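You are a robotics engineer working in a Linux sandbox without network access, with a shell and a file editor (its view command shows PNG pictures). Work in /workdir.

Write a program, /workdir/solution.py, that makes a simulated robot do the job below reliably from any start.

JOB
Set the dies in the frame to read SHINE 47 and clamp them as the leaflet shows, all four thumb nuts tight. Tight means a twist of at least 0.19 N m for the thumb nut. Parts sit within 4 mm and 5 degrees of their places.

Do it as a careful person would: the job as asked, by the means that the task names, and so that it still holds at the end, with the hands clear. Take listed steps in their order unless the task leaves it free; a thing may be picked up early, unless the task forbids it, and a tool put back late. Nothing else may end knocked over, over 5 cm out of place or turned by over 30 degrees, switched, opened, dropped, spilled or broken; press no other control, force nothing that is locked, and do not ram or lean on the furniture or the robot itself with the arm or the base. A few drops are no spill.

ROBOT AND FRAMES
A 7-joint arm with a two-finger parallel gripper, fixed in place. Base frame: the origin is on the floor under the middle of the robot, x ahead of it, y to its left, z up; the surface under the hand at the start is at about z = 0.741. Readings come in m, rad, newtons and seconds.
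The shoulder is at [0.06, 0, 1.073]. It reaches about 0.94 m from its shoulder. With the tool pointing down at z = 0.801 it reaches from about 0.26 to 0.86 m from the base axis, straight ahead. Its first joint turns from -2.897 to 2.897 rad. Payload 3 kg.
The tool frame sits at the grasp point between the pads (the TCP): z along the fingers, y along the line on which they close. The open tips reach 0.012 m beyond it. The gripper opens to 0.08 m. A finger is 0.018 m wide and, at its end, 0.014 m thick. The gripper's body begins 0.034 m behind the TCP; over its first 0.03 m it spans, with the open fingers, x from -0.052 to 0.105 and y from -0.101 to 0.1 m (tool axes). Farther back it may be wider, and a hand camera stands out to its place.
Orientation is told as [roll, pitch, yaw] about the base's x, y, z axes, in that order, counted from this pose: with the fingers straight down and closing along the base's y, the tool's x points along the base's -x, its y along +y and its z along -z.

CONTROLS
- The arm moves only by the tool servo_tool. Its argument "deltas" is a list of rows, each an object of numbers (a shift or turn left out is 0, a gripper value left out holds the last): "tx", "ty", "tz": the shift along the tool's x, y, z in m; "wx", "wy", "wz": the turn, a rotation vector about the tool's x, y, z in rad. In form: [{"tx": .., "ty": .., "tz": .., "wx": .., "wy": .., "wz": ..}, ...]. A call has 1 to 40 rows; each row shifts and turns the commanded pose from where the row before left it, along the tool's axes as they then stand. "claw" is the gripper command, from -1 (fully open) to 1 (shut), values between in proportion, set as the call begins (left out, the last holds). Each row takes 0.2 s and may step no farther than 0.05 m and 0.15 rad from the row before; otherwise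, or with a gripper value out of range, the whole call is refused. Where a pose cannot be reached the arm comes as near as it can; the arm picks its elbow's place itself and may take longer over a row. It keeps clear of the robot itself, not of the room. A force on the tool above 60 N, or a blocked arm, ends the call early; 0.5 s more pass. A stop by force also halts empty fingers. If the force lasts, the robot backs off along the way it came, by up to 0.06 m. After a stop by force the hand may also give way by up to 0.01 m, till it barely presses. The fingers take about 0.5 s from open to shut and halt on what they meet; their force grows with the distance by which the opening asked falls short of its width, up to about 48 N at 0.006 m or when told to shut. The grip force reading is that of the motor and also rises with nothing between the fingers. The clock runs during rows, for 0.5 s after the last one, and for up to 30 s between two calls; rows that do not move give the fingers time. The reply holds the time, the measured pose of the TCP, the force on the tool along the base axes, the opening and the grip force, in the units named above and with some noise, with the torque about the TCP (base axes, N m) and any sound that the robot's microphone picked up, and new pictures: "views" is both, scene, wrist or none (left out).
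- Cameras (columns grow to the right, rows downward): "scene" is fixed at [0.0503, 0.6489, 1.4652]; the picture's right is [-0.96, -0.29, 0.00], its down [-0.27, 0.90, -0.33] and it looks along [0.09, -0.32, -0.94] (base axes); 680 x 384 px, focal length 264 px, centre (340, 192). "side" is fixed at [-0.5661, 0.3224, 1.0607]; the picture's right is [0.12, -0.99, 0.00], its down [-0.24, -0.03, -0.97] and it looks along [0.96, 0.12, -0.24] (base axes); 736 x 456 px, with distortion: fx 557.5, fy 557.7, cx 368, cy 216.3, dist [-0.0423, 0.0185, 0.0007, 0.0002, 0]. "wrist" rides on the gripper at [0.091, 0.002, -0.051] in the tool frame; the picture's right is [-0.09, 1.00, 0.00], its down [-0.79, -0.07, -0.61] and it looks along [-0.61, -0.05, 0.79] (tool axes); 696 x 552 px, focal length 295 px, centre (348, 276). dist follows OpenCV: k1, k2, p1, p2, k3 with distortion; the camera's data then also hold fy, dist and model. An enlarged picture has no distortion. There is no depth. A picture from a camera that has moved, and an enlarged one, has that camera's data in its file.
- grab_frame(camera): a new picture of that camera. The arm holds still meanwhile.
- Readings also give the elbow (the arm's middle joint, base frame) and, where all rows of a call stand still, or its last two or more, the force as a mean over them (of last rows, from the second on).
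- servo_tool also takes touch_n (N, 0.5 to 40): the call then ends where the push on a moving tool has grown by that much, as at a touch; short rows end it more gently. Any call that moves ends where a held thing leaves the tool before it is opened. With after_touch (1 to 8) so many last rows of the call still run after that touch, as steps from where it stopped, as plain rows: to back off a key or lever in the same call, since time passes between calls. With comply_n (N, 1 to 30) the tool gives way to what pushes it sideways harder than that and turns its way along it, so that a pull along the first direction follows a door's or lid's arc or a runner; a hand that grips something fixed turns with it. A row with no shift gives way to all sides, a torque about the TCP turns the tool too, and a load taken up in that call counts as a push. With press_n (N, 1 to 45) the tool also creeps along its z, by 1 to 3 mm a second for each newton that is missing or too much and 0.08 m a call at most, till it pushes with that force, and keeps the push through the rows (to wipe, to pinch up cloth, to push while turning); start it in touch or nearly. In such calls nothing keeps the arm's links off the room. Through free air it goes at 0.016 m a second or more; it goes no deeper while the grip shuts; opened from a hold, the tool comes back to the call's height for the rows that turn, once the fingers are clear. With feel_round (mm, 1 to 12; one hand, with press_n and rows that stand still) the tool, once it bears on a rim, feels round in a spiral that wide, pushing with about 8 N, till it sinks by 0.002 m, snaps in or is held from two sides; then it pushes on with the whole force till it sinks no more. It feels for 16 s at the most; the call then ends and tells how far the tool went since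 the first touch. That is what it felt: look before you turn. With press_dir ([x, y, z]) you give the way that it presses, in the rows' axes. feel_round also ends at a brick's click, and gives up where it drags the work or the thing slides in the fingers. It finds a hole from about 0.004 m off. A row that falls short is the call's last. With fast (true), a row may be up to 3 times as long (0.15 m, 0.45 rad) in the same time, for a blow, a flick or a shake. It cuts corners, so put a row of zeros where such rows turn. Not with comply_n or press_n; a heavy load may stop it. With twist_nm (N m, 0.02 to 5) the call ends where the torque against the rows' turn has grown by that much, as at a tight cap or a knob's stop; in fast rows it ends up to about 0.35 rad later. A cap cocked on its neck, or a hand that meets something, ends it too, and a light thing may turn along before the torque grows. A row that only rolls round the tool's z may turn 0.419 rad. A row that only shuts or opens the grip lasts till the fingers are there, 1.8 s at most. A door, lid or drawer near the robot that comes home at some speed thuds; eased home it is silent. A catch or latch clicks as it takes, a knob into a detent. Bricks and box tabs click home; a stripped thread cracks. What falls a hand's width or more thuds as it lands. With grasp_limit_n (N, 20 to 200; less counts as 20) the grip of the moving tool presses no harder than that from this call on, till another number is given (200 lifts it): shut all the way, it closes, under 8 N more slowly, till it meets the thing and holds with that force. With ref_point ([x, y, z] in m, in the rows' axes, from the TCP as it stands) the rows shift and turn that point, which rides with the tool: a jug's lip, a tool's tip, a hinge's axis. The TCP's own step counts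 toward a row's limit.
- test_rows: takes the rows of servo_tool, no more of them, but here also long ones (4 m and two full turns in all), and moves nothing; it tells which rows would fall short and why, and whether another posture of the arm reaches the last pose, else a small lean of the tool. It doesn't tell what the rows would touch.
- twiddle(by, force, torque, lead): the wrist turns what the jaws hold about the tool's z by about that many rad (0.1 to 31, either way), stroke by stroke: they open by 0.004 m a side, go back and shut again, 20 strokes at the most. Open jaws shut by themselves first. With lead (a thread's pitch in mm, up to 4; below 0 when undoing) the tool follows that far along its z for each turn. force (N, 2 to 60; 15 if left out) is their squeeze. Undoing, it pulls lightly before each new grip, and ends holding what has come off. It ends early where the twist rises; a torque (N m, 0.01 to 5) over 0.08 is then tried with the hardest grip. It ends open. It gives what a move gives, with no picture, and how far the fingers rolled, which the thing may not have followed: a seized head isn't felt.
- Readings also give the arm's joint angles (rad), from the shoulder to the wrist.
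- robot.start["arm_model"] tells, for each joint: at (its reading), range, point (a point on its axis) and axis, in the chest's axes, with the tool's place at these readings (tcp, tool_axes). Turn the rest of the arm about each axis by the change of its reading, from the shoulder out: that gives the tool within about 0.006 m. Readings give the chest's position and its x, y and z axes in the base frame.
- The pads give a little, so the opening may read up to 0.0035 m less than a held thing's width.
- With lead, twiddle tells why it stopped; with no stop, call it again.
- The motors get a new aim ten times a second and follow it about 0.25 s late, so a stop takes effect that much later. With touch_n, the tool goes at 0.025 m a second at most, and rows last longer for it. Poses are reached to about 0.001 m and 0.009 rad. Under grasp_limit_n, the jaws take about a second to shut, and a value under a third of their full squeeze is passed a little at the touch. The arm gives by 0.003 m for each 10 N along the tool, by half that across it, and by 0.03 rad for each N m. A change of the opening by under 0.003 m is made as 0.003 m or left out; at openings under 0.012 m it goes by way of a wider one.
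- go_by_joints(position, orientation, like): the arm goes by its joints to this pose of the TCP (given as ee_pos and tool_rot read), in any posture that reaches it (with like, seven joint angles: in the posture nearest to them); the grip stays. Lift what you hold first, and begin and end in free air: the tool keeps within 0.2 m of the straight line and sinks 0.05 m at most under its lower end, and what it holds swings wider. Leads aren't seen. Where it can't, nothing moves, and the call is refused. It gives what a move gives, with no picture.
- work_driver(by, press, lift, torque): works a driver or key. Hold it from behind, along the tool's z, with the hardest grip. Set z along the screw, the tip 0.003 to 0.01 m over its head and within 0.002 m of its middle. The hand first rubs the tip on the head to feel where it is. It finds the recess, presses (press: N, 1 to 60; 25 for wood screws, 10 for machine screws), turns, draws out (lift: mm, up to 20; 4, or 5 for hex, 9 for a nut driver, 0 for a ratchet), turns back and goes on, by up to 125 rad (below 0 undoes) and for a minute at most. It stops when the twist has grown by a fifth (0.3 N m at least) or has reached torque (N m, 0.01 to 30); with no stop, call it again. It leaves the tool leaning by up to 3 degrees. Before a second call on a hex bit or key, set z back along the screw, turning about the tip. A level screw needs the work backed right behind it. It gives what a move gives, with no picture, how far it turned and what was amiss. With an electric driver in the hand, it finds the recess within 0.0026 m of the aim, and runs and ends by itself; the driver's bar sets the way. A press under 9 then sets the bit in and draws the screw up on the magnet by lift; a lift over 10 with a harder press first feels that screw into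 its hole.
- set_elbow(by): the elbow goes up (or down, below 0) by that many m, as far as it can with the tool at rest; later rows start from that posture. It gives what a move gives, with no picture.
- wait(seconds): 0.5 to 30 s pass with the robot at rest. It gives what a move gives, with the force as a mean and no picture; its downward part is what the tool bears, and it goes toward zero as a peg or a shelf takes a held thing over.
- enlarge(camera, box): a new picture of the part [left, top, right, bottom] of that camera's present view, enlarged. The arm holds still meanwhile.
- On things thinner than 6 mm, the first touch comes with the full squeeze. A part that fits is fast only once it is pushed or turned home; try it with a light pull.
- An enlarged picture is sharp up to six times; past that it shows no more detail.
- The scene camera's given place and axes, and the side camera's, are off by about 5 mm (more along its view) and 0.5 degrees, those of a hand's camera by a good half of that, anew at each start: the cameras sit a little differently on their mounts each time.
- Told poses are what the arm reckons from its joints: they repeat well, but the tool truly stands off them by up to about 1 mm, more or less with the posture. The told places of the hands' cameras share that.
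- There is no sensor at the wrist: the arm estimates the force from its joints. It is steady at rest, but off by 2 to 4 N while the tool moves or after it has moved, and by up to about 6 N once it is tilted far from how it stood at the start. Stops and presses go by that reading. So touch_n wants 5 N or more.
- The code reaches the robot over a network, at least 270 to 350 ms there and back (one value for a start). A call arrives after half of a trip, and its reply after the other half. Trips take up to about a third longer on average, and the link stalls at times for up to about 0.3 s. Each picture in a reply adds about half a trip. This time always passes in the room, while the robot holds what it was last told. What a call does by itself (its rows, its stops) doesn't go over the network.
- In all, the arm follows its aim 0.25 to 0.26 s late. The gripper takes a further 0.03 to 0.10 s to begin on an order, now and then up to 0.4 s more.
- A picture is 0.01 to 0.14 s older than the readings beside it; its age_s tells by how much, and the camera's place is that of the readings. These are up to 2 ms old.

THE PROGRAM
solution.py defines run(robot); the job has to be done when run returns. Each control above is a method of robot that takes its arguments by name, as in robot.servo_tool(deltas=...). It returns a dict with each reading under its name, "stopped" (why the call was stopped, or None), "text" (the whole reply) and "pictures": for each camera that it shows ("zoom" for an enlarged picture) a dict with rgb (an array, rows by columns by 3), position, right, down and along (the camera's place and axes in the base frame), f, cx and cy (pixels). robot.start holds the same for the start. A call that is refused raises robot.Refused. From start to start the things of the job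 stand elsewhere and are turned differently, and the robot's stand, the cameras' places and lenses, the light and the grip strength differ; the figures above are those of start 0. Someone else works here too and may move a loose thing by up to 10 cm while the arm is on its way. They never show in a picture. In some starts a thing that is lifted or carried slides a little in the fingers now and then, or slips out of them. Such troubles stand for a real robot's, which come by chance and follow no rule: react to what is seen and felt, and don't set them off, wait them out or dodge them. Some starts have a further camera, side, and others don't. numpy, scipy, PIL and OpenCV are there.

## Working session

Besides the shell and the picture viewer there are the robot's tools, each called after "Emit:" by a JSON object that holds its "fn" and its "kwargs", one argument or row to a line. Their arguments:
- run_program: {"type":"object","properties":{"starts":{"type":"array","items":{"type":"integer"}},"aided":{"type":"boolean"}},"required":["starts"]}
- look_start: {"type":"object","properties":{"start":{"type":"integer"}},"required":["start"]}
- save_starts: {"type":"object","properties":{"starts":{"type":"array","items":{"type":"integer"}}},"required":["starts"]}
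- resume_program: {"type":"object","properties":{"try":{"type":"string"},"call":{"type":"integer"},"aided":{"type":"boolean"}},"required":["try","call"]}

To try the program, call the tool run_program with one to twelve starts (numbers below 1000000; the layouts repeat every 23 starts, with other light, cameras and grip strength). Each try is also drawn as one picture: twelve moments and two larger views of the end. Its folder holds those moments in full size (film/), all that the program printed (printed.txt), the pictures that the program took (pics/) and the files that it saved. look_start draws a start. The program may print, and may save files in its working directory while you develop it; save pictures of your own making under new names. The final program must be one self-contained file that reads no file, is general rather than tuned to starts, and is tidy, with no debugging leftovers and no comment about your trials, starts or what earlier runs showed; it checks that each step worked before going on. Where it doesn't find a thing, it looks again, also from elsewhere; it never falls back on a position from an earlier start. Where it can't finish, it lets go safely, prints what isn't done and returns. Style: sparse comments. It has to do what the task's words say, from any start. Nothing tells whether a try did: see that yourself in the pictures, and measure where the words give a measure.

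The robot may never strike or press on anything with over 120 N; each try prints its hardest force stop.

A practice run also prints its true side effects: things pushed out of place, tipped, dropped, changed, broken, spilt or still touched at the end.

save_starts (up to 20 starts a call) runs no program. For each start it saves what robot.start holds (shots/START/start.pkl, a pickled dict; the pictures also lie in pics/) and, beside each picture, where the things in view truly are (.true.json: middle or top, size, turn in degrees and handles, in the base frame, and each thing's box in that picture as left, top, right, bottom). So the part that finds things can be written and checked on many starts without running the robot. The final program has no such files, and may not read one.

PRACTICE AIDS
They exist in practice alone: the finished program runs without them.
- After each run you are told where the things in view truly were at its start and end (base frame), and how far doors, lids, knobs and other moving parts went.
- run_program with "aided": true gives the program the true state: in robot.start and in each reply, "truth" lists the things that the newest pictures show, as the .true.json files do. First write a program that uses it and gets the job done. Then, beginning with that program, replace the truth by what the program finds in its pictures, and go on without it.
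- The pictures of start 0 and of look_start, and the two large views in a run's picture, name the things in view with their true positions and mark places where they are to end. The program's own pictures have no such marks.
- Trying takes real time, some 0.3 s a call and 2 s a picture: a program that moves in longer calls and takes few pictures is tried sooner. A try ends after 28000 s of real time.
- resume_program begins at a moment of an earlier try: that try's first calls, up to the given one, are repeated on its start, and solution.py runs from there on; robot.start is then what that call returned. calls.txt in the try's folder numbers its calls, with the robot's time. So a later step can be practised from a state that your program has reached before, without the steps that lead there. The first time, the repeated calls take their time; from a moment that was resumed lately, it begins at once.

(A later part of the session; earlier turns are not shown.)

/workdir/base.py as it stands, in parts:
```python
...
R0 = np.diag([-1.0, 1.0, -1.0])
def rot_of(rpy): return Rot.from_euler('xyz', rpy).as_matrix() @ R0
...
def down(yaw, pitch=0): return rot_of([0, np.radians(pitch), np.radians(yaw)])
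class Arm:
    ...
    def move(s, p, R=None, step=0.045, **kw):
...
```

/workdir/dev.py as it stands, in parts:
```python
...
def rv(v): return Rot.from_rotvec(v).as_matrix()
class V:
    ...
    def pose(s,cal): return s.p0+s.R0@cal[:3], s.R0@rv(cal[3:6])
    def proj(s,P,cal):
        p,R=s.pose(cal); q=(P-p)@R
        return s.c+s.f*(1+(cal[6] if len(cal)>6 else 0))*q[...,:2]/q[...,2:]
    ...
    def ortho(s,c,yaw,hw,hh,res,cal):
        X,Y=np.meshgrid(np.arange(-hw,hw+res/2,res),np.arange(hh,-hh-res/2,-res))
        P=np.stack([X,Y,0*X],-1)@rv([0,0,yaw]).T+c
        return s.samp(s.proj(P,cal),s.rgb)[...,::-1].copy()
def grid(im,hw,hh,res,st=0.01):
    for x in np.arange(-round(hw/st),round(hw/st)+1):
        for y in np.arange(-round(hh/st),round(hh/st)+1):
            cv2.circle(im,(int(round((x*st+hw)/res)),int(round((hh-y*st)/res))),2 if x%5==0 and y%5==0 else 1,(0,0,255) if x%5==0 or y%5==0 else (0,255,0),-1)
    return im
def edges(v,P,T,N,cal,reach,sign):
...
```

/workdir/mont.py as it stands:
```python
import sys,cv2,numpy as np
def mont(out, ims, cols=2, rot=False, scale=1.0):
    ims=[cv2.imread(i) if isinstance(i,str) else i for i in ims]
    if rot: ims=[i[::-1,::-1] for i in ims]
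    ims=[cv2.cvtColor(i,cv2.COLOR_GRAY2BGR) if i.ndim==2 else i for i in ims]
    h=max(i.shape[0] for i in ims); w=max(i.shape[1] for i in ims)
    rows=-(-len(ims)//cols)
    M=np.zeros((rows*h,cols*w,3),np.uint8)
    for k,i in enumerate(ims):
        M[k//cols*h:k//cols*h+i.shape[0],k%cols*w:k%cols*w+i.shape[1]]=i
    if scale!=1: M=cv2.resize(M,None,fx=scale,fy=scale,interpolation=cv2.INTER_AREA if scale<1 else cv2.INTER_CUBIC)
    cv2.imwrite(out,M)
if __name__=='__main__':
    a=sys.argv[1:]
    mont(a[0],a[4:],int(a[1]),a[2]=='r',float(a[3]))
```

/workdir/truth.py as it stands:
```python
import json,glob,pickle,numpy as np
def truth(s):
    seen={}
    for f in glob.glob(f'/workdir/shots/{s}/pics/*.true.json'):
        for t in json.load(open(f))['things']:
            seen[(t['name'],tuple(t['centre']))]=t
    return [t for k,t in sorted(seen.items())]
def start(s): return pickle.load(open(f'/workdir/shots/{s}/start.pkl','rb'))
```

View /workdir/v/a.png

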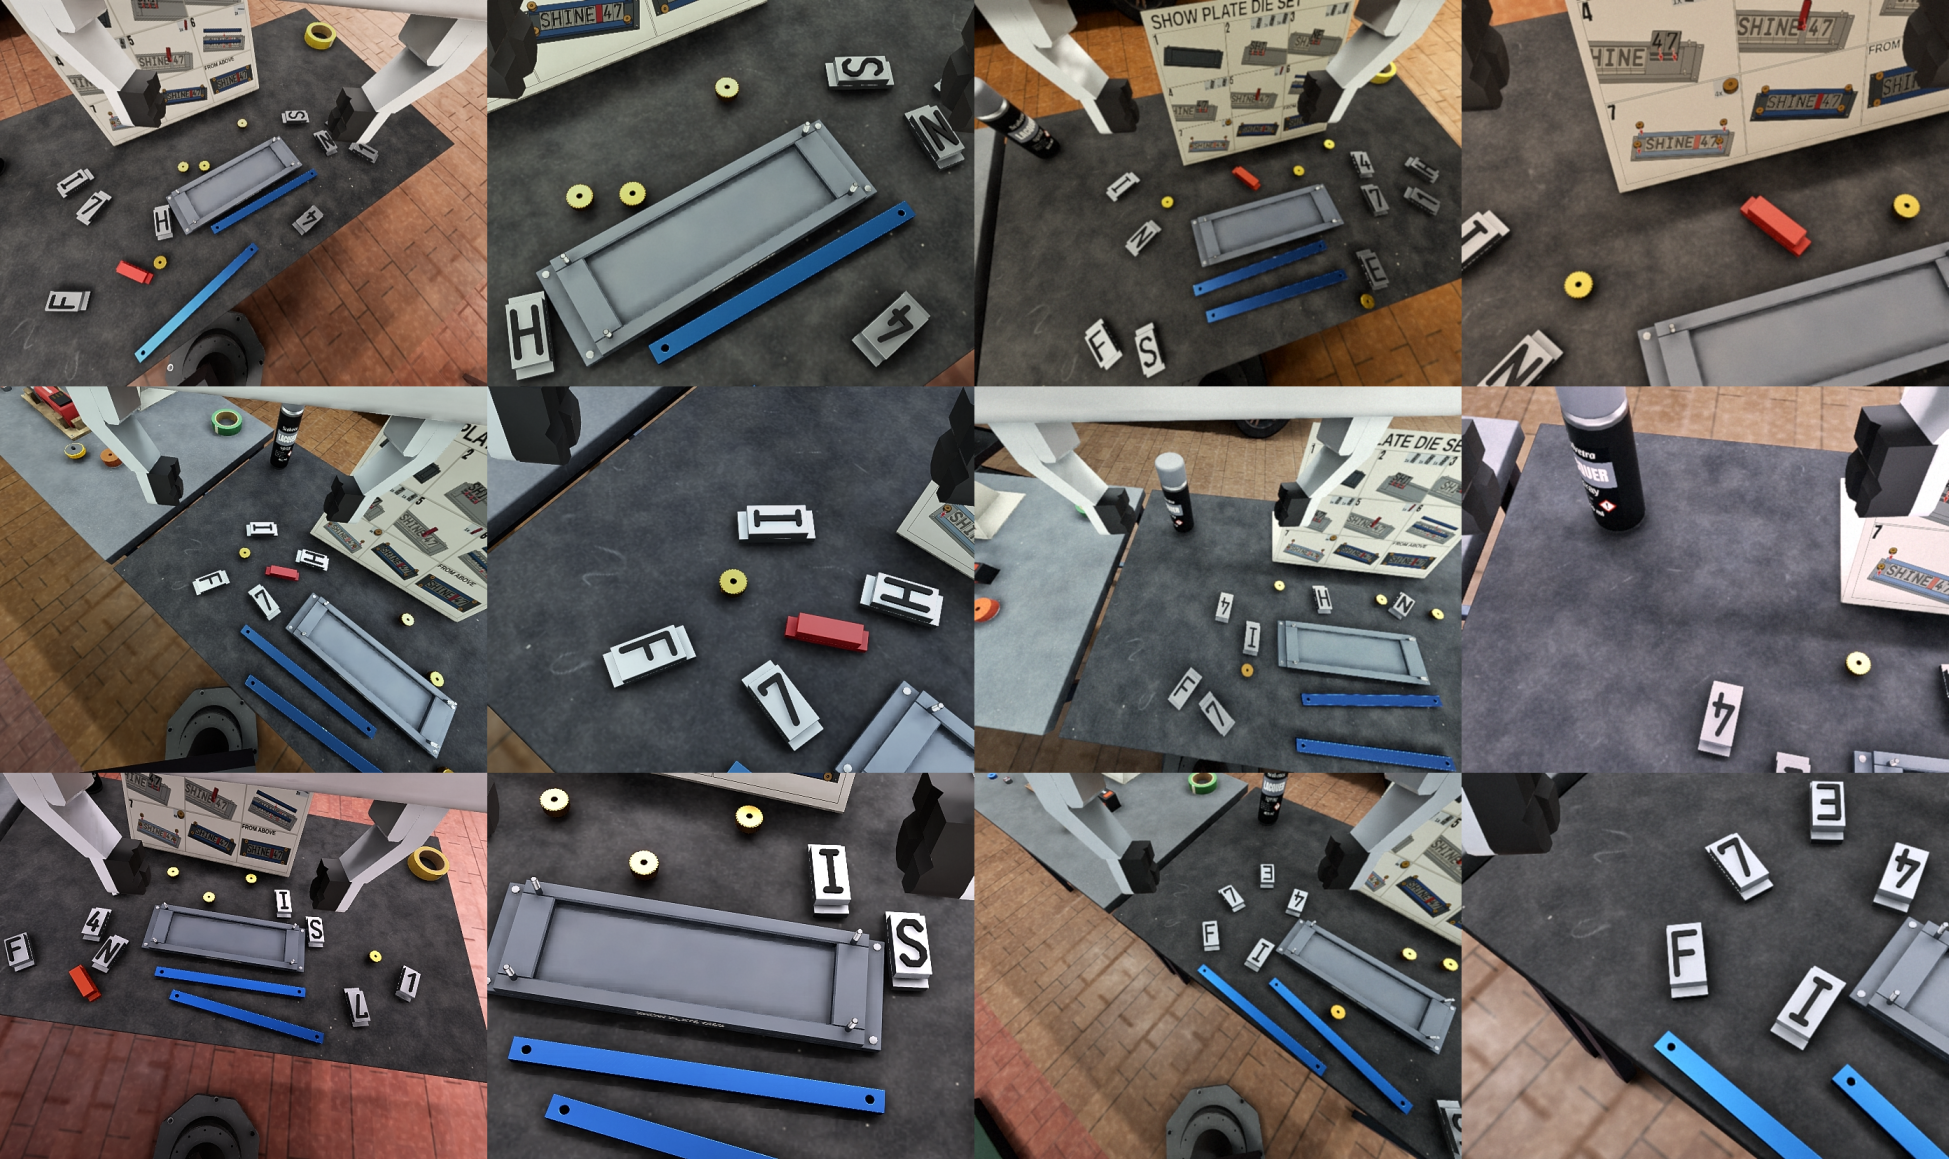

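```bash
cd /workdir; cat > fd.py <<'EOF'
def frame_candidates(pic, z=0.758):
    R=np.column_stack([pic['right'],pic['down'],pic['along']]); res=0.003
    xs=np.arange(-0.4,1.0,res); ys=np.arange(-0.9,0.95,res)
    X,Y=np.meshgrid(xs,ys); q=(np.stack([X,Y,0*X+z],-1)-pic['position'])@R; d=np.maximum(q[...,2],1e-3)
    im=cv2.remap(pic['rgb'][...,1],(pic['f']*q[...,0]/d+pic['cx']-.5).astype('f4'),(pic['f']*q[...,1]/d+pic['cy']-.5).astype('f4'),cv2.INTER_LINEAR)
    disc=lambda n:cv2.getStructuringElement(cv2.MORPH_ELLIPSE,(n,n))
    im=cv2.morphologyEx(cv2.morphologyEx(im,cv2.MORPH_CLOSE,disc(7)),cv2.MORPH_OPEN,disc(29))
    out=[]
    for th in np.geomspace(30,220,22):
        for c in cv2.findContours((im>th).astype('u1'),cv2.RETR_LIST,cv2.CHAIN_APPROX_SIMPLE)[0]:
            (u,v),(a,b),ang=cv2.minAreaRect(c)
            if a<b: a,b,ang=b,a,ang+90
            if 0.28<a*res<0.45 and 0.09<b*res<0.16:
                out.append((cv2.contourArea(c)/a/b-abs(np.log(a/b/3.15)),xs[0]+u*res,ys[0]+v*res,np.radians((ang+135)%180-135),a*res,b*res))
    return sorted(out,reverse=True)
EOF
python3 -c "
from dev import *
import glob
exec(open('fd.py').read())
for f in sorted(glob.glob('runs/008*/survey.pkl')):
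    D=pickle.load(open(f,'rb'))
    print(f[9:17],[(az,len(c),np.round(c[0],3).tolist()) for az in (-20,5,30,55,80,105) for c in [frame_candidates(D[az,'w'])] if c])
" | cut -c1-330
cat base.py fd.py > solution.py; cat >> solution.py <<'EOF'
def run(robot):
    a = Arm(robot); out = {}; cands=[]
    for az in (30, 55):
        e = np.array([np.cos(np.radians(az)), np.sin(np.radians(az)), 0])
        R = down(az, 15)
        r = a.move(np.array([0.06, 0, 1.19]) + 0.44 * e - R @ a.mp, R, views='wrist')
        out['S',az] = r['pictures']['wrist']; cands+=frame_candidates(out['S',az])
    _,x,y,yaw,L,W=max(cands); out['init']=(x,y,yaw,L,W)
    C=np.array([x,y,0.758]); ex=np.array([np.cos(yaw),np.sin(yaw),0]); ey=np.array([-ex[1],ex[0],0]); Y=np.degrees(yaw)
    for k in [(-.2,0,.2,0,0),(-.14,0,.05,0,0),(0,0,.05,0,0),(.1,0,.05,0,0),(.1,0,.12,0,25),
              (.13,-.02,.07,45,0),(.13,0,.05,90,0),(0,0,.2,90,0),(0,-.1,.12,90,-20),(0,.03,.14,90,20),(-.13,0,.05,90,0),(-.13,-.02,.07,135,0),
              (-.1,0,.12,180,25),(-.1,0,.05,180,0),(0,0,.05,180,0),(.14,0,.05,180,0),(.2,0,.2,180,0)]:
        r=a.move(C+k[0]*ex+k[1]*ey+[0,0,k[2]],down(Y+k[3],k[4]),views='wrist')
        out['C',k]=r['pictures']['wrist']; out['C',k]['read']={q:r[q] for q in('ee_pos','tool_rot','joint angles')}; out['C',k]['cmd']=(a.cp,a.cR)
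    pickle.dump(out, open('cal.pkl', 'wb'))
EOF
```

```text
start1/s [(-20, 2, [0.711, 0.574, 0.166, 0.14, 0.445, 0.138]), (5, 4, [0.473, 0.794, 0.282, 0.616, 0.365, 0.129]), (30, 6, [0.592, 0.414, 0.516, 0.126, 0.33, 0.126]), (55, 10, [0.836, 0.408, 0.515, 0.0, 0.339, 0.111]), (80, 13, [0.879, 0.408, 0.516, 0.0, 0.339, 0.108])]
start10/ [(-20, 8, [0.668, 0.867, -0.744, -1.188, 0.387, 0.135]), (5, 15, [0.807, 0.93, 0.618, -1.571, 0.432, 0.135]), (30, 9, [0.916, 0.299, 0.497, 0.059, 0.375, 0.118]), (55, 10, [0.91, 0.294, 0.496, 0.055, 0.372, 0.119]), (80, 23, [0.918, 0.288, 0.495, 0.054, 0.372, 0.118]), (105, 9, [0.734, 0.251, 0.49, 0.052, 0.308, 0.117])
start15/ [(-20, 7, [0.877, 0.571, 0.172, -0.785, 0.312, 0.102]), (5, 6, [0.922, 0.565, 0.178, -0.785, 0.32, 0.102]), (30, 6, [0.93, 0.563, 0.18, -0.785, 0.322, 0.102]), (55, 7, [0.927, 0.559, 0.181, -0.785, 0.32, 0.102])]
start19/ [(-20, 1, [0.296, 0.938, -0.228, -1.571, 0.282, 0.12]), (30, 8, [0.857, 0.442, 0.542, -0.697, 0.351, 0.116]), (55, 10, [0.906, 0.437, 0.548, -0.698, 0.362, 0.115]), (80, 3, [0.854, 0.439, 0.547, -0.688, 0.367, 0.119]), (105, 11, [0.228, -0.229, 0.868, 0.0, 0.342, 0.159])]
start2/s [(-20, 8, [0.921, 0.585, 0.155, -0.833, 0.33, 0.105]), (5, 9, [0.919, 0.583, 0.157, -0.833, 0.33, 0.105]), (30, 9, [0.92, 0.58, 0.159, -0.833, 0.33, 0.105]), (55, 7, [0.912, 0.578, 0.161, -0.833, 0.33, 0.106])]
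start21/ [(5, 9, [0.754, 0.389, 0.427, -0.675, 0.287, 0.106]), (30, 9, [0.899, 0.364, 0.446, -0.675, 0.338, 0.106]), (55, 12, [0.901, 0.358, 0.449, -0.675, 0.335, 0.107]), (80, 12, [0.896, 0.351, 0.451, -0.675, 0.334, 0.107]), (105, 3, [0.354, -0.318, 0.254, -0.66, 0.301, 0.142])]
start22/ [(-20, 1, [0.706, 0.941, -0.297, -1.571, 0.348, 0.114]), (5, 2, [0.295, 0.373, 0.151, -0.829, 0.28, 0.138]), (30, 11, [0.926, 0.458, 0.519, -0.827, 0.371, 0.118]), (55, 9, [0.924, 0.46, 0.519, -0.828, 0.372, 0.119]), (80, 8, [0.93, 0.465, 0.521, -0.828, 0.372, 0.118])]
start3/s [(30, 10, [0.847, 0.445, 0.39, -0.932, 0.345, 0.115]), (55, 8, [0.845, 0.446, 0.392, -0.91, 0.347, 0.115]), (80, 7, [0.808, 0.448, 0.391, -0.921, 0.352, 0.12])]
start4/s [(5, 10, [0.817, 0.938, -0.444, -1.571, 0.384, 0.12]), (30, 11, [0.882, 0.428, 0.363, -0.785, 0.365, 0.119]), (55, 12, [0.887, 0.426, 0.364, -0.795, 0.365, 0.119]), (80, 10, [0.884, 0.424, 0.365, -0.795, 0.365, 0.119]), (105, 1, [0.279, -0.206, 0.837, -1.204, 0.286, 0.132])]
start9/s [(-20, 1, [0.554, 0.95, -0.327, -1.571, 0.348, 0.096]), (5, 13, [0.49, 0.945, 0.544, -1.694, 0.372, 0.137]), (30, 10, [0.769, 0.509, 0.414, -0.831, 0.328, 0.114]), (55, 10, [0.832, 0.5, 0.418, -0.84, 0.334, 0.111]), (80, 8, [0.473, 0.483, 0.411, -0.896, 0.339, 0.15]), (105, 3, [0.429, -0.075, 0.665, -0.989, 0.375, 0.109
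```

Emit:
{"fn": "run_program", "kwargs": {
  "starts": [0,1,10,19],
  "aided": true
}}

```text
start 0: the program ran to its end; ended at 47 s after 19 calls; force stops 0; side effects: none; picture: runs/009_start0/film.png
truly, at the start (base frame, m): letter s die middle [0.298, 0.571, 0.752], turned 121.0 degrees; letter h die middle [0.02, 0.517, 0.752], turned -97.0 degrees; letter i die middle [0.102, 0.339, 0.752], turned 6.0 degrees; letter n die middle [0.132, 0.615, 0.752], turned 11.0 degrees; letter e die middle [0.582, 0.492, 0.752], turned -107.0 degrees; die spacer middle [-0.022, 0.32, 0.752], turned -97.0 degrees; figure four die middle [0.642, 0.34, 0.752], turned 158.0 degrees; figure seven die middle [0.743, 0.523, 0.752], turned 120.0 degrees; clamp bar middle [0.391, 0.29, 0.746], turned -4.0 degrees; clamp bar middle [0.376, 0.363, 0.746], turned 5.0 degrees; thumb nut middle [0.183, 0.614, 0.75], turned -94.0 degrees; thumb nut middle [0.555, 0.412, 0.75], turned -176.0 degrees; thumb nut middle [0.143, 0.476, 0.75], turned -132.0 degrees; thumb nut middle [0.513, 0.552, 0.75], turned -2.0 degrees; letter f die middle [-0.089, 0.399, 0.752], turned -41.0 degrees; leaflet middle [0.311, 0.769, 0.876], turned -7.0 degrees
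truly, at the end (base frame, m): letter s die middle [0.298, 0.571, 0.752], turned 121.0 degrees; letter h die middle [0.02, 0.517, 0.752], turned -97.0 degrees; letter i die middle [0.102, 0.339, 0.752], turned 6.0 degrees; letter n die middle [0.132, 0.615, 0.752], turned 11.0 degrees; letter e die middle [0.582, 0.492, 0.752], turned -107.0 degrees; die spacer middle [-0.022, 0.32, 0.752], turned -97.0 degrees; figure four die middle [0.642, 0.34, 0.752], turned 158.0 degrees; figure seven die middle [0.743, 0.523, 0.752], turned 120.0 degrees; clamp bar middle [0.391, 0.29, 0.746], turned -4.0 degrees; clamp bar middle [0.376, 0.363, 0.746], turned 5.0 degrees; thumb nut middle [0.183, 0.614, 0.75], turned -94.0 degrees; thumb nut middle [0.555, 0.412, 0.75], turned -176.0 degrees; thumb nut middle [0.143, 0.476, 0.75], turned -132.0 degrees; thumb nut middle [0.513, 0.552, 0.75], turned -2.0 degrees; figure one die middle [0.745, 0.338, 0.752], turned -17.0 degrees; leaflet middle [0.311, 0.769, 0.876], turned -7.0 degrees

start 1: the program ran to its end; ended at 47 s after 19 calls; force stops 0; side effects: none; picture: runs/009_start1/film.png
truly, at the start (base frame, m): letter s die middle [0.659, 0.596, 0.754], turned 62.0 degrees; letter h die middle [0.223, 0.516, 0.754], turned 162.0 degrees; letter i die middle [0.09, 0.706, 0.754], turned -79.0 degrees; letter n die middle [0.681, 0.488, 0.754], turned -8.0 degrees; letter e die middle [0.764, 0.53, 0.754], turned 98.0 degrees; die spacer middle [0.13, 0.451, 0.754], turned 36.0 degrees; figure four die middle [0.508, 0.347, 0.754], turned 98.0 degrees; figure seven die middle [0.107, 0.626, 0.754], turned -62.0 degrees; clamp bar middle [0.225, 0.338, 0.748], turned -170.0 degrees; clamp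 bar middle [0.454, 0.438, 0.748], turned -1.0 degrees; thumb nut middle [0.321, 0.613, 0.752], turned -67.0 degrees; thumb nut middle [0.183, 0.44, 0.752], turned 72.0 degrees; thumb nut middle [0.367, 0.589, 0.752], turned 164.0 degrees; thumb nut middle [0.515, 0.65, 0.752], turned -154.0 degrees; letter f die middle [0.005, 0.471, 0.754], turned 57.0 degrees
truly, at the end (base frame, m): letter s die middle [0.659, 0.596, 0.754], turned 62.0 degrees; letter h die middle [0.223, 0.516, 0.754], turned 162.0 degrees; letter i die middle [0.09, 0.706, 0.754], turned -79.0 degrees; letter n die middle [0.681, 0.488, 0.754], turned -8.0 degrees; letter e die middle [0.764, 0.53, 0.754], turned 98.0 degrees; die spacer middle [0.13, 0.451, 0.754], turned 36.0 degrees; figure four die middle [0.508, 0.347, 0.754], turned 98.0 degrees; figure seven die middle [0.107, 0.626, 0.754], turned -62.0 degrees; clamp bar middle [0.225, 0.338, 0.748], turned -170.0 degrees; clamp bar middle [0.454, 0.438, 0.748], turned -1.0 degrees; thumb nut middle [0.321, 0.613, 0.752], turned -67.0 degrees; thumb nut middle [0.183, 0.44, 0.752], turned 72.0 degrees; thumb nut middle [0.367, 0.589, 0.752], turned 164.0 degrees; thumb nut middle [0.515, 0.65, 0.752], turned -154.0 degrees; figure one die middle [0.755, 0.412, 0.754], turned 23.0 degrees; leaflet middle [0.419, 0.849, 0.881], turned -3.0 degrees

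start 10: the program ran to its end; ended at 46 s after 19 calls; force stops 0; side effects: none; picture: runs/009_start10/film.png
truly, at the start (base frame, m): letter s die middle [0.57, 0.344, 0.747], turned -81.0 degrees; letter h die middle [-0.036, 0.553, 0.747], turned 5.0 degrees; letter i die middle [0.658, 0.63, 0.747], turned -17.0 degrees; letter n die middle [0.55, 0.668, 0.747], turned -40.0 degrees; letter e die middle [0.145, 0.578, 0.747], turned 108.0 degrees; die spacer middle [0.087, 0.381, 0.747], turned 16.0 degrees; figure four die middle [0.595, 0.429, 0.747], turned -14.0 degrees; figure seven die middle [0.014, 0.337, 0.747], turned -37.0 degrees; clamp bar middle [0.312, 0.326, 0.741], turned 8.0 degrees; clamp bar middle [0.315, 0.384, 0.741], turned 11.0 degrees; thumb nut middle [0.306, 0.651, 0.745], turned -71.0 degrees; thumb nut middle [0.056, 0.463, 0.745], turned 54.0 degrees; thumb nut middle [0.502, 0.517, 0.745], turned 111.0 degrees; thumb nut middle [0.517, 0.416, 0.745], turned 146.0 degrees; figure one die middle [0.723, 0.417, 0.747], turned -18.0 degrees
truly, at the end (base frame, m): letter s die middle [0.57, 0.344, 0.747], turned -81.0 degrees; letter h die middle [-0.036, 0.553, 0.747], turned 5.0 degrees; letter i die middle [0.658, 0.63, 0.747], turned -17.0 degrees; letter n die middle [0.55, 0.668, 0.747], turned -40.0 degrees; letter e die middle [0.145, 0.578, 0.747], turned 108.0 degrees; die spacer middle [0.087, 0.381, 0.747], turned 16.0 degrees; figure four die middle [0.595, 0.429, 0.747], turned -14.0 degrees; figure seven die middle [0.014, 0.337, 0.747], turned -37.0 degrees; clamp bar middle [0.312, 0.326, 0.741], turned 8.0 degrees; clamp bar middle [0.315, 0.384, 0.741], turned 11.0 degrees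; thumb nut middle [0.306, 0.651, 0.745], turned -71.0 degrees; thumb nut middle [0.056, 0.463, 0.745], turned 54.0 degrees; thumb nut middle [0.502, 0.517, 0.745], turned 111.0 degrees; thumb nut middle [0.517, 0.416, 0.745], turned 146.0 degrees; figure one die middle [0.723, 0.417, 0.747], turned -18.0 degrees; leaflet middle [0.269, 0.804, 0.862], turned -1.0 degrees

start 19: the program ran to its end; ended at 46 s after 19 calls; force stops 0; side effects: none; picture: runs/009_start19/film.png
truly, at the start (base frame, m): letter s die middle [0.618, 0.456, 0.76], turned -34.0 degrees; letter h die middle [0.301, 0.788, 0.76], turned -96.0 degrees; letter i die middle [0.599, 0.558, 0.76], turned -31.0 degrees; letter n die middle [0.201, 0.64, 0.76], turned 124.0 degrees; letter e die middle [0.712, 0.526, 0.76], turned 139.0 degrees; die spacer middle [0.135, 0.605, 0.76], turned -174.0 degrees; figure four die middle [0.203, 0.721, 0.76], turned -41.0 degrees; figure seven die middle [0.582, 0.267, 0.76], turned 152.0 degrees; clamp bar middle [0.373, 0.377, 0.755], turned 132.0 degrees; clamp bar middle [0.384, 0.453, 0.755], turned -40.0 degrees; thumb nut middle [0.448, 0.657, 0.758], turned -143.0 degrees; thumb nut middle [0.409, 0.764, 0.758], turned 174.0 degrees; thumb nut middle [0.698, 0.33, 0.758], turned -11.0 degrees; thumb nut middle [0.567, 0.654, 0.758], turned 96.0 degrees; figure one die middle [0.722, 0.242, 0.76], turned -62.0 degrees
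truly, at the end (base frame, m): letter s die middle [0.618, 0.456, 0.76], turned -34.0 degrees; letter h die middle [0.301, 0.788, 0.76], turned -96.0 degrees; letter i die middle [0.599, 0.558, 0.76], turned -31.0 degrees; letter n die middle [0.201, 0.64, 0.76], turned 124.0 degrees; letter e die middle [0.712, 0.526, 0.76], turned 139.0 degrees; die spacer middle [0.135, 0.605, 0.76], turned -174.0 degrees; figure four die middle [0.203, 0.721, 0.76], turned -41.0 degrees; figure seven die middle [0.582, 0.267, 0.76], turned 152.0 degrees; clamp bar middle [0.373, 0.377, 0.755], turned 132.0 degrees; clamp bar middle [0.384, 0.453, 0.755], turned -40.0 degrees; thumb nut middle [0.448, 0.657, 0.758], turned -143.0 degrees; thumb nut middle [0.409, 0.764, 0.758], turned 174.0 degrees; thumb nut middle [0.698, 0.33, 0.758], turned -11.0 degrees; thumb nut middle [0.567, 0.654, 0.758], turned 96.0 degrees; figure one die middle [0.722, 0.242, 0.76], turned -62.0 degrees; leaflet middle [0.58, 0.833, 0.883], turned -44.0 degrees
```

```bash
cd /workdir
cat > geo2.py <<'EOF'
from dev import *
from base import rot_of
import sys
np.set_printoptions(suppress=True,precision=2,linewidth=200)
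def seg(a,b,N,n):
    t=np.linspace(0,1,n)[:,None]; a,b=np.array(a),np.array(b)
    return a+(b-a)*t, np.tile((b-a)/np.linalg.norm(b-a),(n,1)), np.tile(N,(n,1))
def model(x):
    W,Lb,hb,Li=x[4:8]; S=[]
    for s in(-1,1):
        S.append(seg([-.14,s*W,0],[.14,s*W,0],[0,s,0],50))
        S.append(seg([s*Lb,-.04,hb],[s*Lb,.04,hb],[s,0,0],20))
        S.append(seg([s*Li,-.036,0],[s*Li,.036,0],[-s,0,0],20))
    P,T,N=[np.vstack(a) for a in zip(*S)]; R=rv([x[8],x[9],0])@rv([0,0,x[3]])
    return P@R.T+x[:3],T@R.T,N@R.T
G=np.tile(np.repeat([0,1,2],[50,20,20]),2)
def clear(v,P,rd):
    R=rot_of(rd['tool_rot']); c=R.T@(v.p0-rd['ee_pos']); q=(P-rd['ee_pos'])@R-c
    t=-c[0]/np.minimum(q[:,0],-1e-6); h=c+q*t[:,None]
    return (h[:,2]>0.022)|((abs(h[:,1])<0.033)&(h[:,2]>-0.025))
def fit(s,FIX,FF,show=False):
    D=pickle.load(open(f'runs/009_start{s}/cal.pkl','rb'))
    K=[k for k in D if k[0]=='C']; Vs=[V(D[k]) for k in K]; X,Y,yaw,L,W=D['init']
    sc={0:.326,1:.295,10:.339,19:.319}[s]/.326; z={0:.741,1:.744,10:.736,19:.750}[s]
    x=np.array([X,Y,z+.017*sc,yaw,.057*sc,.184*sc,-.0085*sc,.135*sc,0,0, 0,0,0,0,0,0,0, 0])
    for reach in (.012,.008,.005,.003,.002,.0015,.001,.0007,.0007,.0007):
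        P,T,N=model(x); obs=[]
        for k,v in zip(K,Vs):
            u,n,ok=edges(v,P,T,N,x[10:17],max(2,round(reach*v.f/(v.p0[2]-.72))),-np.ones(len(P)))
            d=v.p0-P; ok&=clear(v,P,D[k]['read'])&((P-v.p0)@v.R0[:,2]>0.02)
            face=(d*N).sum(1)/d[:,2]
            ok&=np.where(G==1,face>-1.5,np.where(G==2,face>-0.3,True))
            obs.append((np.nan_to_num(u),np.nan_to_num(n),ok))
        def res(x,split=False):
            P,_,_=model(x)
            r=[(((v.proj(P,x[10:17])-u)*n).sum(1)+x[17]*1000)[ok] for v,(u,n,ok) in zip(Vs,obs)]
            return r if split else np.concatenate(r+[x[10:13]/.003,x[13:16]/.005]+[x[8:10]/1e-4*(FIX or reach>.002),x[16:17]/1e-4*(FF or reach>.002)]*50)
        x=least_squares(res,x,loss='soft_l1' if reach>.002 else 'cauchy',f_scale=max(.4,reach*300),x_scale=1e-3,max_nfev=30).x
    print(s,'pose',x[:4]*1e3,'geo',x[4:8]*1e3,'tilt',x[8:10]*1e3,'cal',x[10:]*1e3, round(np.median(abs(res(x))),3), 'norm',x[4:8]/x[5]*184)
    if show:
        for k,r,o in zip(K,res(x,True),obs):
            g=(G+3*(np.arange(180)>=90))[o[2]]
            print(k[1],[round(float(np.median(r[g==i])),2) if (g==i).sum()>4 else None for i in range(6)])
    return x,K,Vs
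if __name__=='__main__':
  for s in (0,1,10,19):
    for FIX,FF in((0,0),(0,1)): x,_,_=fit(s,FIX,FF,s==0 and FF==1)
    np.save(f'frame{s}.npy',x)
EOF
python3 geo2.py 2>&1 | grep -v Warn
```

```text
0 pose [346.71 467.2  758.41 -73.17] geo [ 56.38 183.13  -8.69 134.21] tilt [-0.16 -0.82] cal [ 0.23  0.32  1.67 -0.85  5.41 -5.96 -4.5   0.8 ] 0.118 norm [ 56.65 184.    -8.73 134.86]
0 pose [346.7  467.17 758.39 -73.19] geo [ 56.7  183.46  -8.78 133.87] tilt [ 1.01 -0.88] cal [ 0.2   0.15  0.67 -1.33  5.5  -5.99 -0.    0.45] 0.108 norm [ 56.87 184.    -8.8  134.26]
(-0.2, 0, 0.2, 0, 0) [-0.07, -0.07, None, 0.03, None, -0.83]
(-0.14, 0, 0.05, 0, 0) [0.1, 0.06, None, 0.07, None, None]
(0, 0, 0.05, 0, 0) [0.03, None, None, -0.02, None, -1.65]
(0.1, 0, 0.05, 0, 0) [-0.05, None, None, 0.13, None, -1.18]
(0.1, 0, 0.12, 0, 25) [0.0, None, None, 0.0, -0.05, 0.44]
(0.13, -0.02, 0.07, 45, 0) [0.09, None, None, -0.13, 0.21, -0.05]
(0.13, 0, 0.05, 90, 0) [-0.05, None, None, -0.08, -0.09, 2.38]
(0, 0, 0.2, 90, 0) [0.55, 0.02, 0.11, -0.23, 0.03, 0.25]
(0, -0.1, 0.12, 90, -20) [-0.05, 0.24, -0.75, 0.08, -0.32, -0.11]
(0, 0.03, 0.14, 90, 20) [0.01, -0.1, 0.16, 0.27, 1.22, -1.02]
(-0.13, 0, 0.05, 90, 0) [-0.78, -0.16, 2.24, 0.27, None, None]
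(-0.13, -0.02, 0.07, 135, 0) [0.38, 0.18, -0.31, -0.26, None, None]
(-0.1, 0, 0.12, 180, 25) [-0.11, 0.16, 0.06, 0.08, None, None]
(-0.1, 0, 0.05, 180, 0) [-0.11, None, -1.31, -0.03, None, None]
(0, 0, 0.05, 180, 0) [0.02, None, -1.2, -0.06, None, None]
(0.14, 0, 0.05, 180, 0) [-0.2, None, None, -0.01, 0.06, None]
(0.2, 0, 0.2, 180, 0) [0.08, None, 0.19, -0.06, -0.04, None]
1 pose [418.09 516.79 758.99   9.51] geo [ 51.15 165.88  -7.86 121.74] tilt [-3.02 -0.7 ] cal [ 2.19  2.83  5.05 -1.83 -2.55  1.86 -4.73  0.59] 0.167 norm [ 56.74 184.    -8.71 135.04]
1 pose [418.1  516.78 758.99   9.51] geo [ 51.46 166.17  -7.87 121.44] tilt [-1.68 -0.61] cal [ 2.2   2.66  3.99 -2.54 -2.57  1.82 -0.    0.28] 0.175 norm [ 56.99 184.    -8.72 134.47]
10 pose [298.07 494.4  753.36  53.57] geo [ 58.39 190.05  -9.14 139.69] tilt [-2.4   0.39] cal [-2.53  1.86  2.05  2.52 -7.09  2.67 -4.71  0.77] 0.167 norm [ 56.53 184.    -8.85 135.24]
10 pose [298.09 494.36 753.42  53.58] geo [ 58.82 190.51  -9.22 139.19] tilt [-1.17  0.52] cal [-2.55  1.74  0.85  2.27 -6.94  2.68 -0.    0.32] 0.162 norm [ 56.81 184.    -8.91 134.44]
19 pose [ 431.78  547.43  766.17 -705.91] geo [ 54.98 178.94  -8.36 131.52] tilt [-1.5   1.68] cal [ 0.54  0.2   1.24 -1.95  1.52 -2.42 -7.57  0.69] 0.185 norm [ 56.54 184.    -8.59 135.24]
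19 pose [ 431.71  547.39  766.21 -705.81] geo [ 55.54 179.51  -8.52 130.93] tilt [-0.34  0.68] cal [ 0.45 -0.12 -0.52 -2.89  1.82 -2.51 -0.    0.07] 0.188 norm [ 56.93 184.    -8.73 134.2 ]
```

```bash
cd /workdir; sed -i 's/seg(\[s\*Li,-.036,0\],\[s\*Li,.036,0\]/seg([s*Li,-.036,x[18]],[s*Li,.036,x[18]]/; s/0,0,0,0,0,0,0, 0\])/0,0,0,0,0,0,0, 0,-.002])/; s/\.135\*sc,0,0/.134*sc,0,0/' geo2.py; python3 geo2.py 2>&1 | grep pose
cat > geo3.py <<'EOF'
from geo2 import *
x0=np.load('frame0.npy'); cal=x0[10:17]; S=x0[5]/.178
D=pickle.load(open('runs/006_start0/geo.pkl','rb'))
ims=[]
for k in [('FL',86,23),('FR',0,20),('FL',176,20)]:
    v=V(D[k]); sg=-1 if k[0]=='FL' else 1
    c=x0[:3]+rv([0,0,x0[3]])@[sg*.148*S,0,0]
    ims.append(grid(v.ortho(c,x0[3],.035*S,.06*S,.000125*S,cal),.035,.06,.000125,.002))
mont('v/a.png',ims,3)
print(S)
EOF
python3 geo3.py
```

```text
0 pose [346.72 467.17 758.51 -73.16] geo [ 56.52 183.29  -8.78 134.88] tilt [ 0.95 -0.82] cal [ 0.21  0.32  1.17 -0.81  5.51 -5.93 -1.94  0.57 -1.6 ] 0.108 norm [ 56.74 184.    -8.81 135.41]
0 pose [346.71 467.15 758.52 -73.19] geo [ 56.65 183.43  -8.82 134.82] tilt [ 1.44 -0.83] cal [ 0.19  0.24  0.72 -1.11  5.59 -5.9  -0.    0.43 -1.68] 0.104 norm [ 56.82 184.    -8.84 135.24]
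1 pose [418.12 516.76 759.1    9.6 ] geo [ 51.23 166.    -8.02 122.04] tilt [-1.93 -0.47] cal [ 2.19  2.92  4.71 -1.11 -2.52  1.81 -1.5   0.29 -1.26] 0.152 norm [ 56.78 184.    -8.89 135.27]
1 pose [418.13 516.75 759.1    9.62] geo [ 51.32 166.09  -8.04 121.98] tilt [-1.48 -0.44] cal [ 2.2   2.86  4.39 -1.36 -2.55  1.79 -0.    0.2  -1.3 ] 0.148 norm [ 56.85 184.    -8.9  135.13]
10 pose [298.11 494.34 753.49  53.66] geo [ 58.7  190.42  -9.29 140.09] tilt [-0.79  0.64] cal [-2.5   1.78  1.12  2.39 -7.14  2.55 -0.87  0.38 -1.54] 0.132 norm [ 56.72 184.    -8.98 135.37]
10 pose [298.12 494.34 753.5   53.68] geo [ 58.77 190.49  -9.32 140.04] tilt [-0.59  0.69] cal [-2.5   1.75  0.91  2.28 -7.13  2.53 -0.    0.31 -1.55] 0.14 norm [ 56.76 184.    -9.   135.27]
19 pose [ 431.77  547.38  766.22 -705.6 ] geo [ 55.14 179.11  -8.52 131.9 ] tilt [-0.28  1.69] cal [ 0.53  0.21  0.75 -1.5   1.75 -2.45 -4.3   0.37 -1.22] 0.17 norm [ 56.64 184.    -8.75 135.5 ]
19 pose [ 431.73  547.36  766.26 -705.61] geo [ 55.46 179.43  -8.58 131.74] tilt [0.39 0.99] cal [ 0.46  0.07 -0.25 -1.91  1.96 -2.5  -0.    0.01 -1.43] 0.167 norm [ 56.87 184.    -8.8  135.1 ]
1.0305042267766324
```

View /workdir/v/a.png

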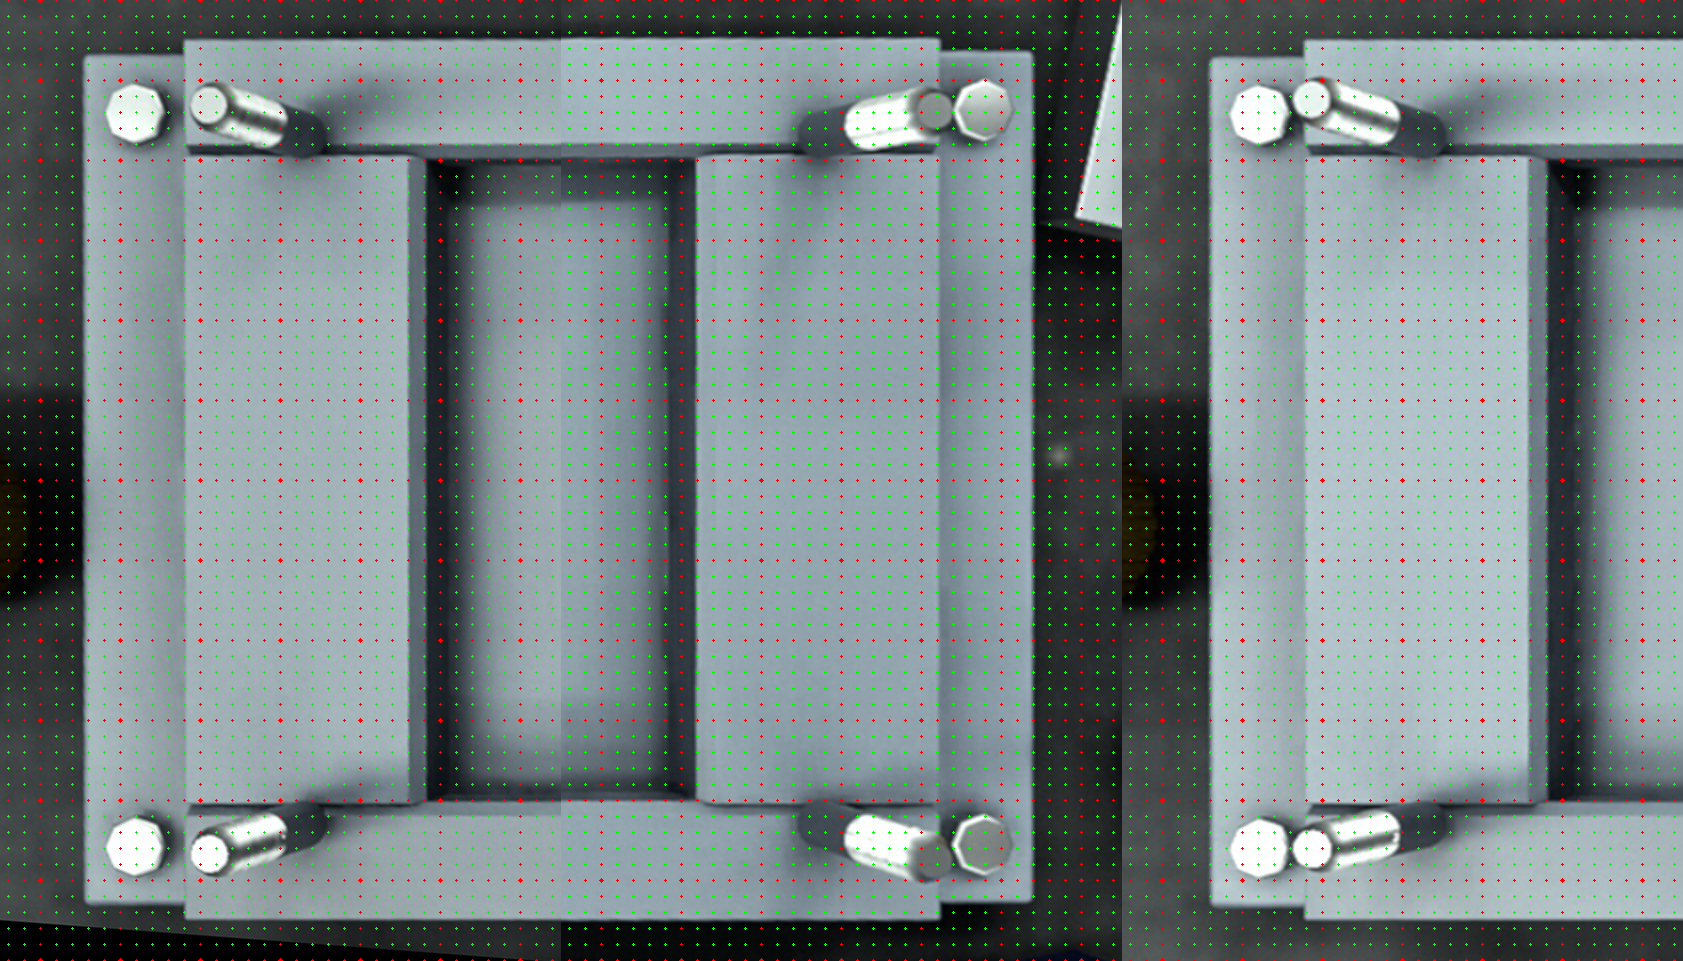

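```bash
cd /workdir; cat > geo4.py <<'EOF'
from geo2 import *
from truth import truth
x0=np.load('frame0.npy'); cal=x0[10:17]; S=x0[5]/.178
D=pickle.load(open('runs/007_start0/geo.pkl','rb'))
T={t['name']:t for t in truth(0)}; T['figure one die']={'centre':[.745,.338,.752],'yaw':-17}
def dm(x):
    w,l,L,h=x[4:8]*S; Sg=[]
    for s in(-1,1):
        Sg.append(seg([s*w,-.028,0],[s*w,.028,0],[s,0,0],20))
        Sg.append(seg([-.8*w,s*l,0],[.8*w,s*l,0],[0,s,0],12))
        Sg.append(seg([-.8*w,s*L,h],[.8*w,s*L,h],[0,s,0],12))
    P,Tn,N=[np.vstack(a) for a in zip(*Sg)]; R=rv([0,0,x[3]])
    return P@R.T+x[:3],Tn@R.T,N@R.T
GG=np.tile(np.repeat([0,1,2],[20,12,12]),2)
ims=[]; poses={}
for n in sorted(T):
    if 'die' not in n: continue
    Vs=[V(D[k]) for k in D if k[0]==n]
    x=np.array([*T[n]['centre'][:2],.7595,np.radians(T[n]['yaw']),.01 if 'spacer' in n else .017,.032,.04,-.0095])
    for reach in (8,6,4,3,3):
        P,Tn,N=dm(x); obs=[]
        for v in Vs:
            u,nn,ok=edges(v,P,Tn,N,cal,reach,np.where(GG==1,0,-1.)); d=v.p0-P
            obs.append((u,nn,ok&((GG!=2)|((d*N).sum(1)/d[:,2]>-.6))))
        res=lambda x:np.concatenate([(((v.proj(dm(x)[0],cal)-u)*nn).sum(1)+.43)[ok] for v,(u,nn,ok) in zip(Vs,obs)])
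        x=least_squares(res,x,loss='cauchy',f_scale=reach/4,x_scale=1e-3).x
    print(n,x*1e3,np.degrees(x[3]).round(1),np.median(abs(res(x))).round(2)); poses[n]=x
    if 'spacer' not in n:
        ims.append(grid(Vs[0].ortho(x[:3]+[0,0,.003*S],x[3],.02*S,.036*S,.000125*S,cal),.02,.036,.000125,.002))
mont('v/a.png',ims,5); pickle.dump(poses,open('dieposes.pkl','wb'))
EOF
python3 geo4.py
```

```text
die spacer [  -23.03   320.55   762.76 -1693.31     9.81    30.93    40.2    -12.28] -97.0 0.39
figure four die [ 642.33  340.48  759.39 2765.88   16.89   30.99   40.19   -9.82] 158.5 0.13
figure one die [ 745.04  338.47  759.54 -298.35   16.9    31.07   40.23   -9.89] -17.1 0.34
figure seven die [ 742.67  523.78  760.08 2095.18   16.79   31.04   40.13   -9.96] 120.0 0.25
letter e die [  582.37   492.93   759.83 -1860.49    16.98    30.79    40.13   -10.03] -106.6 0.37
letter f die [ -89.24  399.12  759.54 -707.75   16.88   30.83   40.09   -9.83] -40.6 0.26
letter h die [   19.73   517.84   759.8  -1694.69    16.9     30.89    39.9    -10.35] -97.1 0.23
letter i die [101.79 339.93 759.6  104.18  16.9   30.79  40.12 -10.24] 6.0 0.29
letter n die [132.23 616.2  759.43 198.64  16.93  30.75  40.24 -10.53] 11.4 0.44
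letter s die [ 297.84  572.05  759.73 2109.06   16.89   30.92   40.13   -9.97] 120.8 0.46
```

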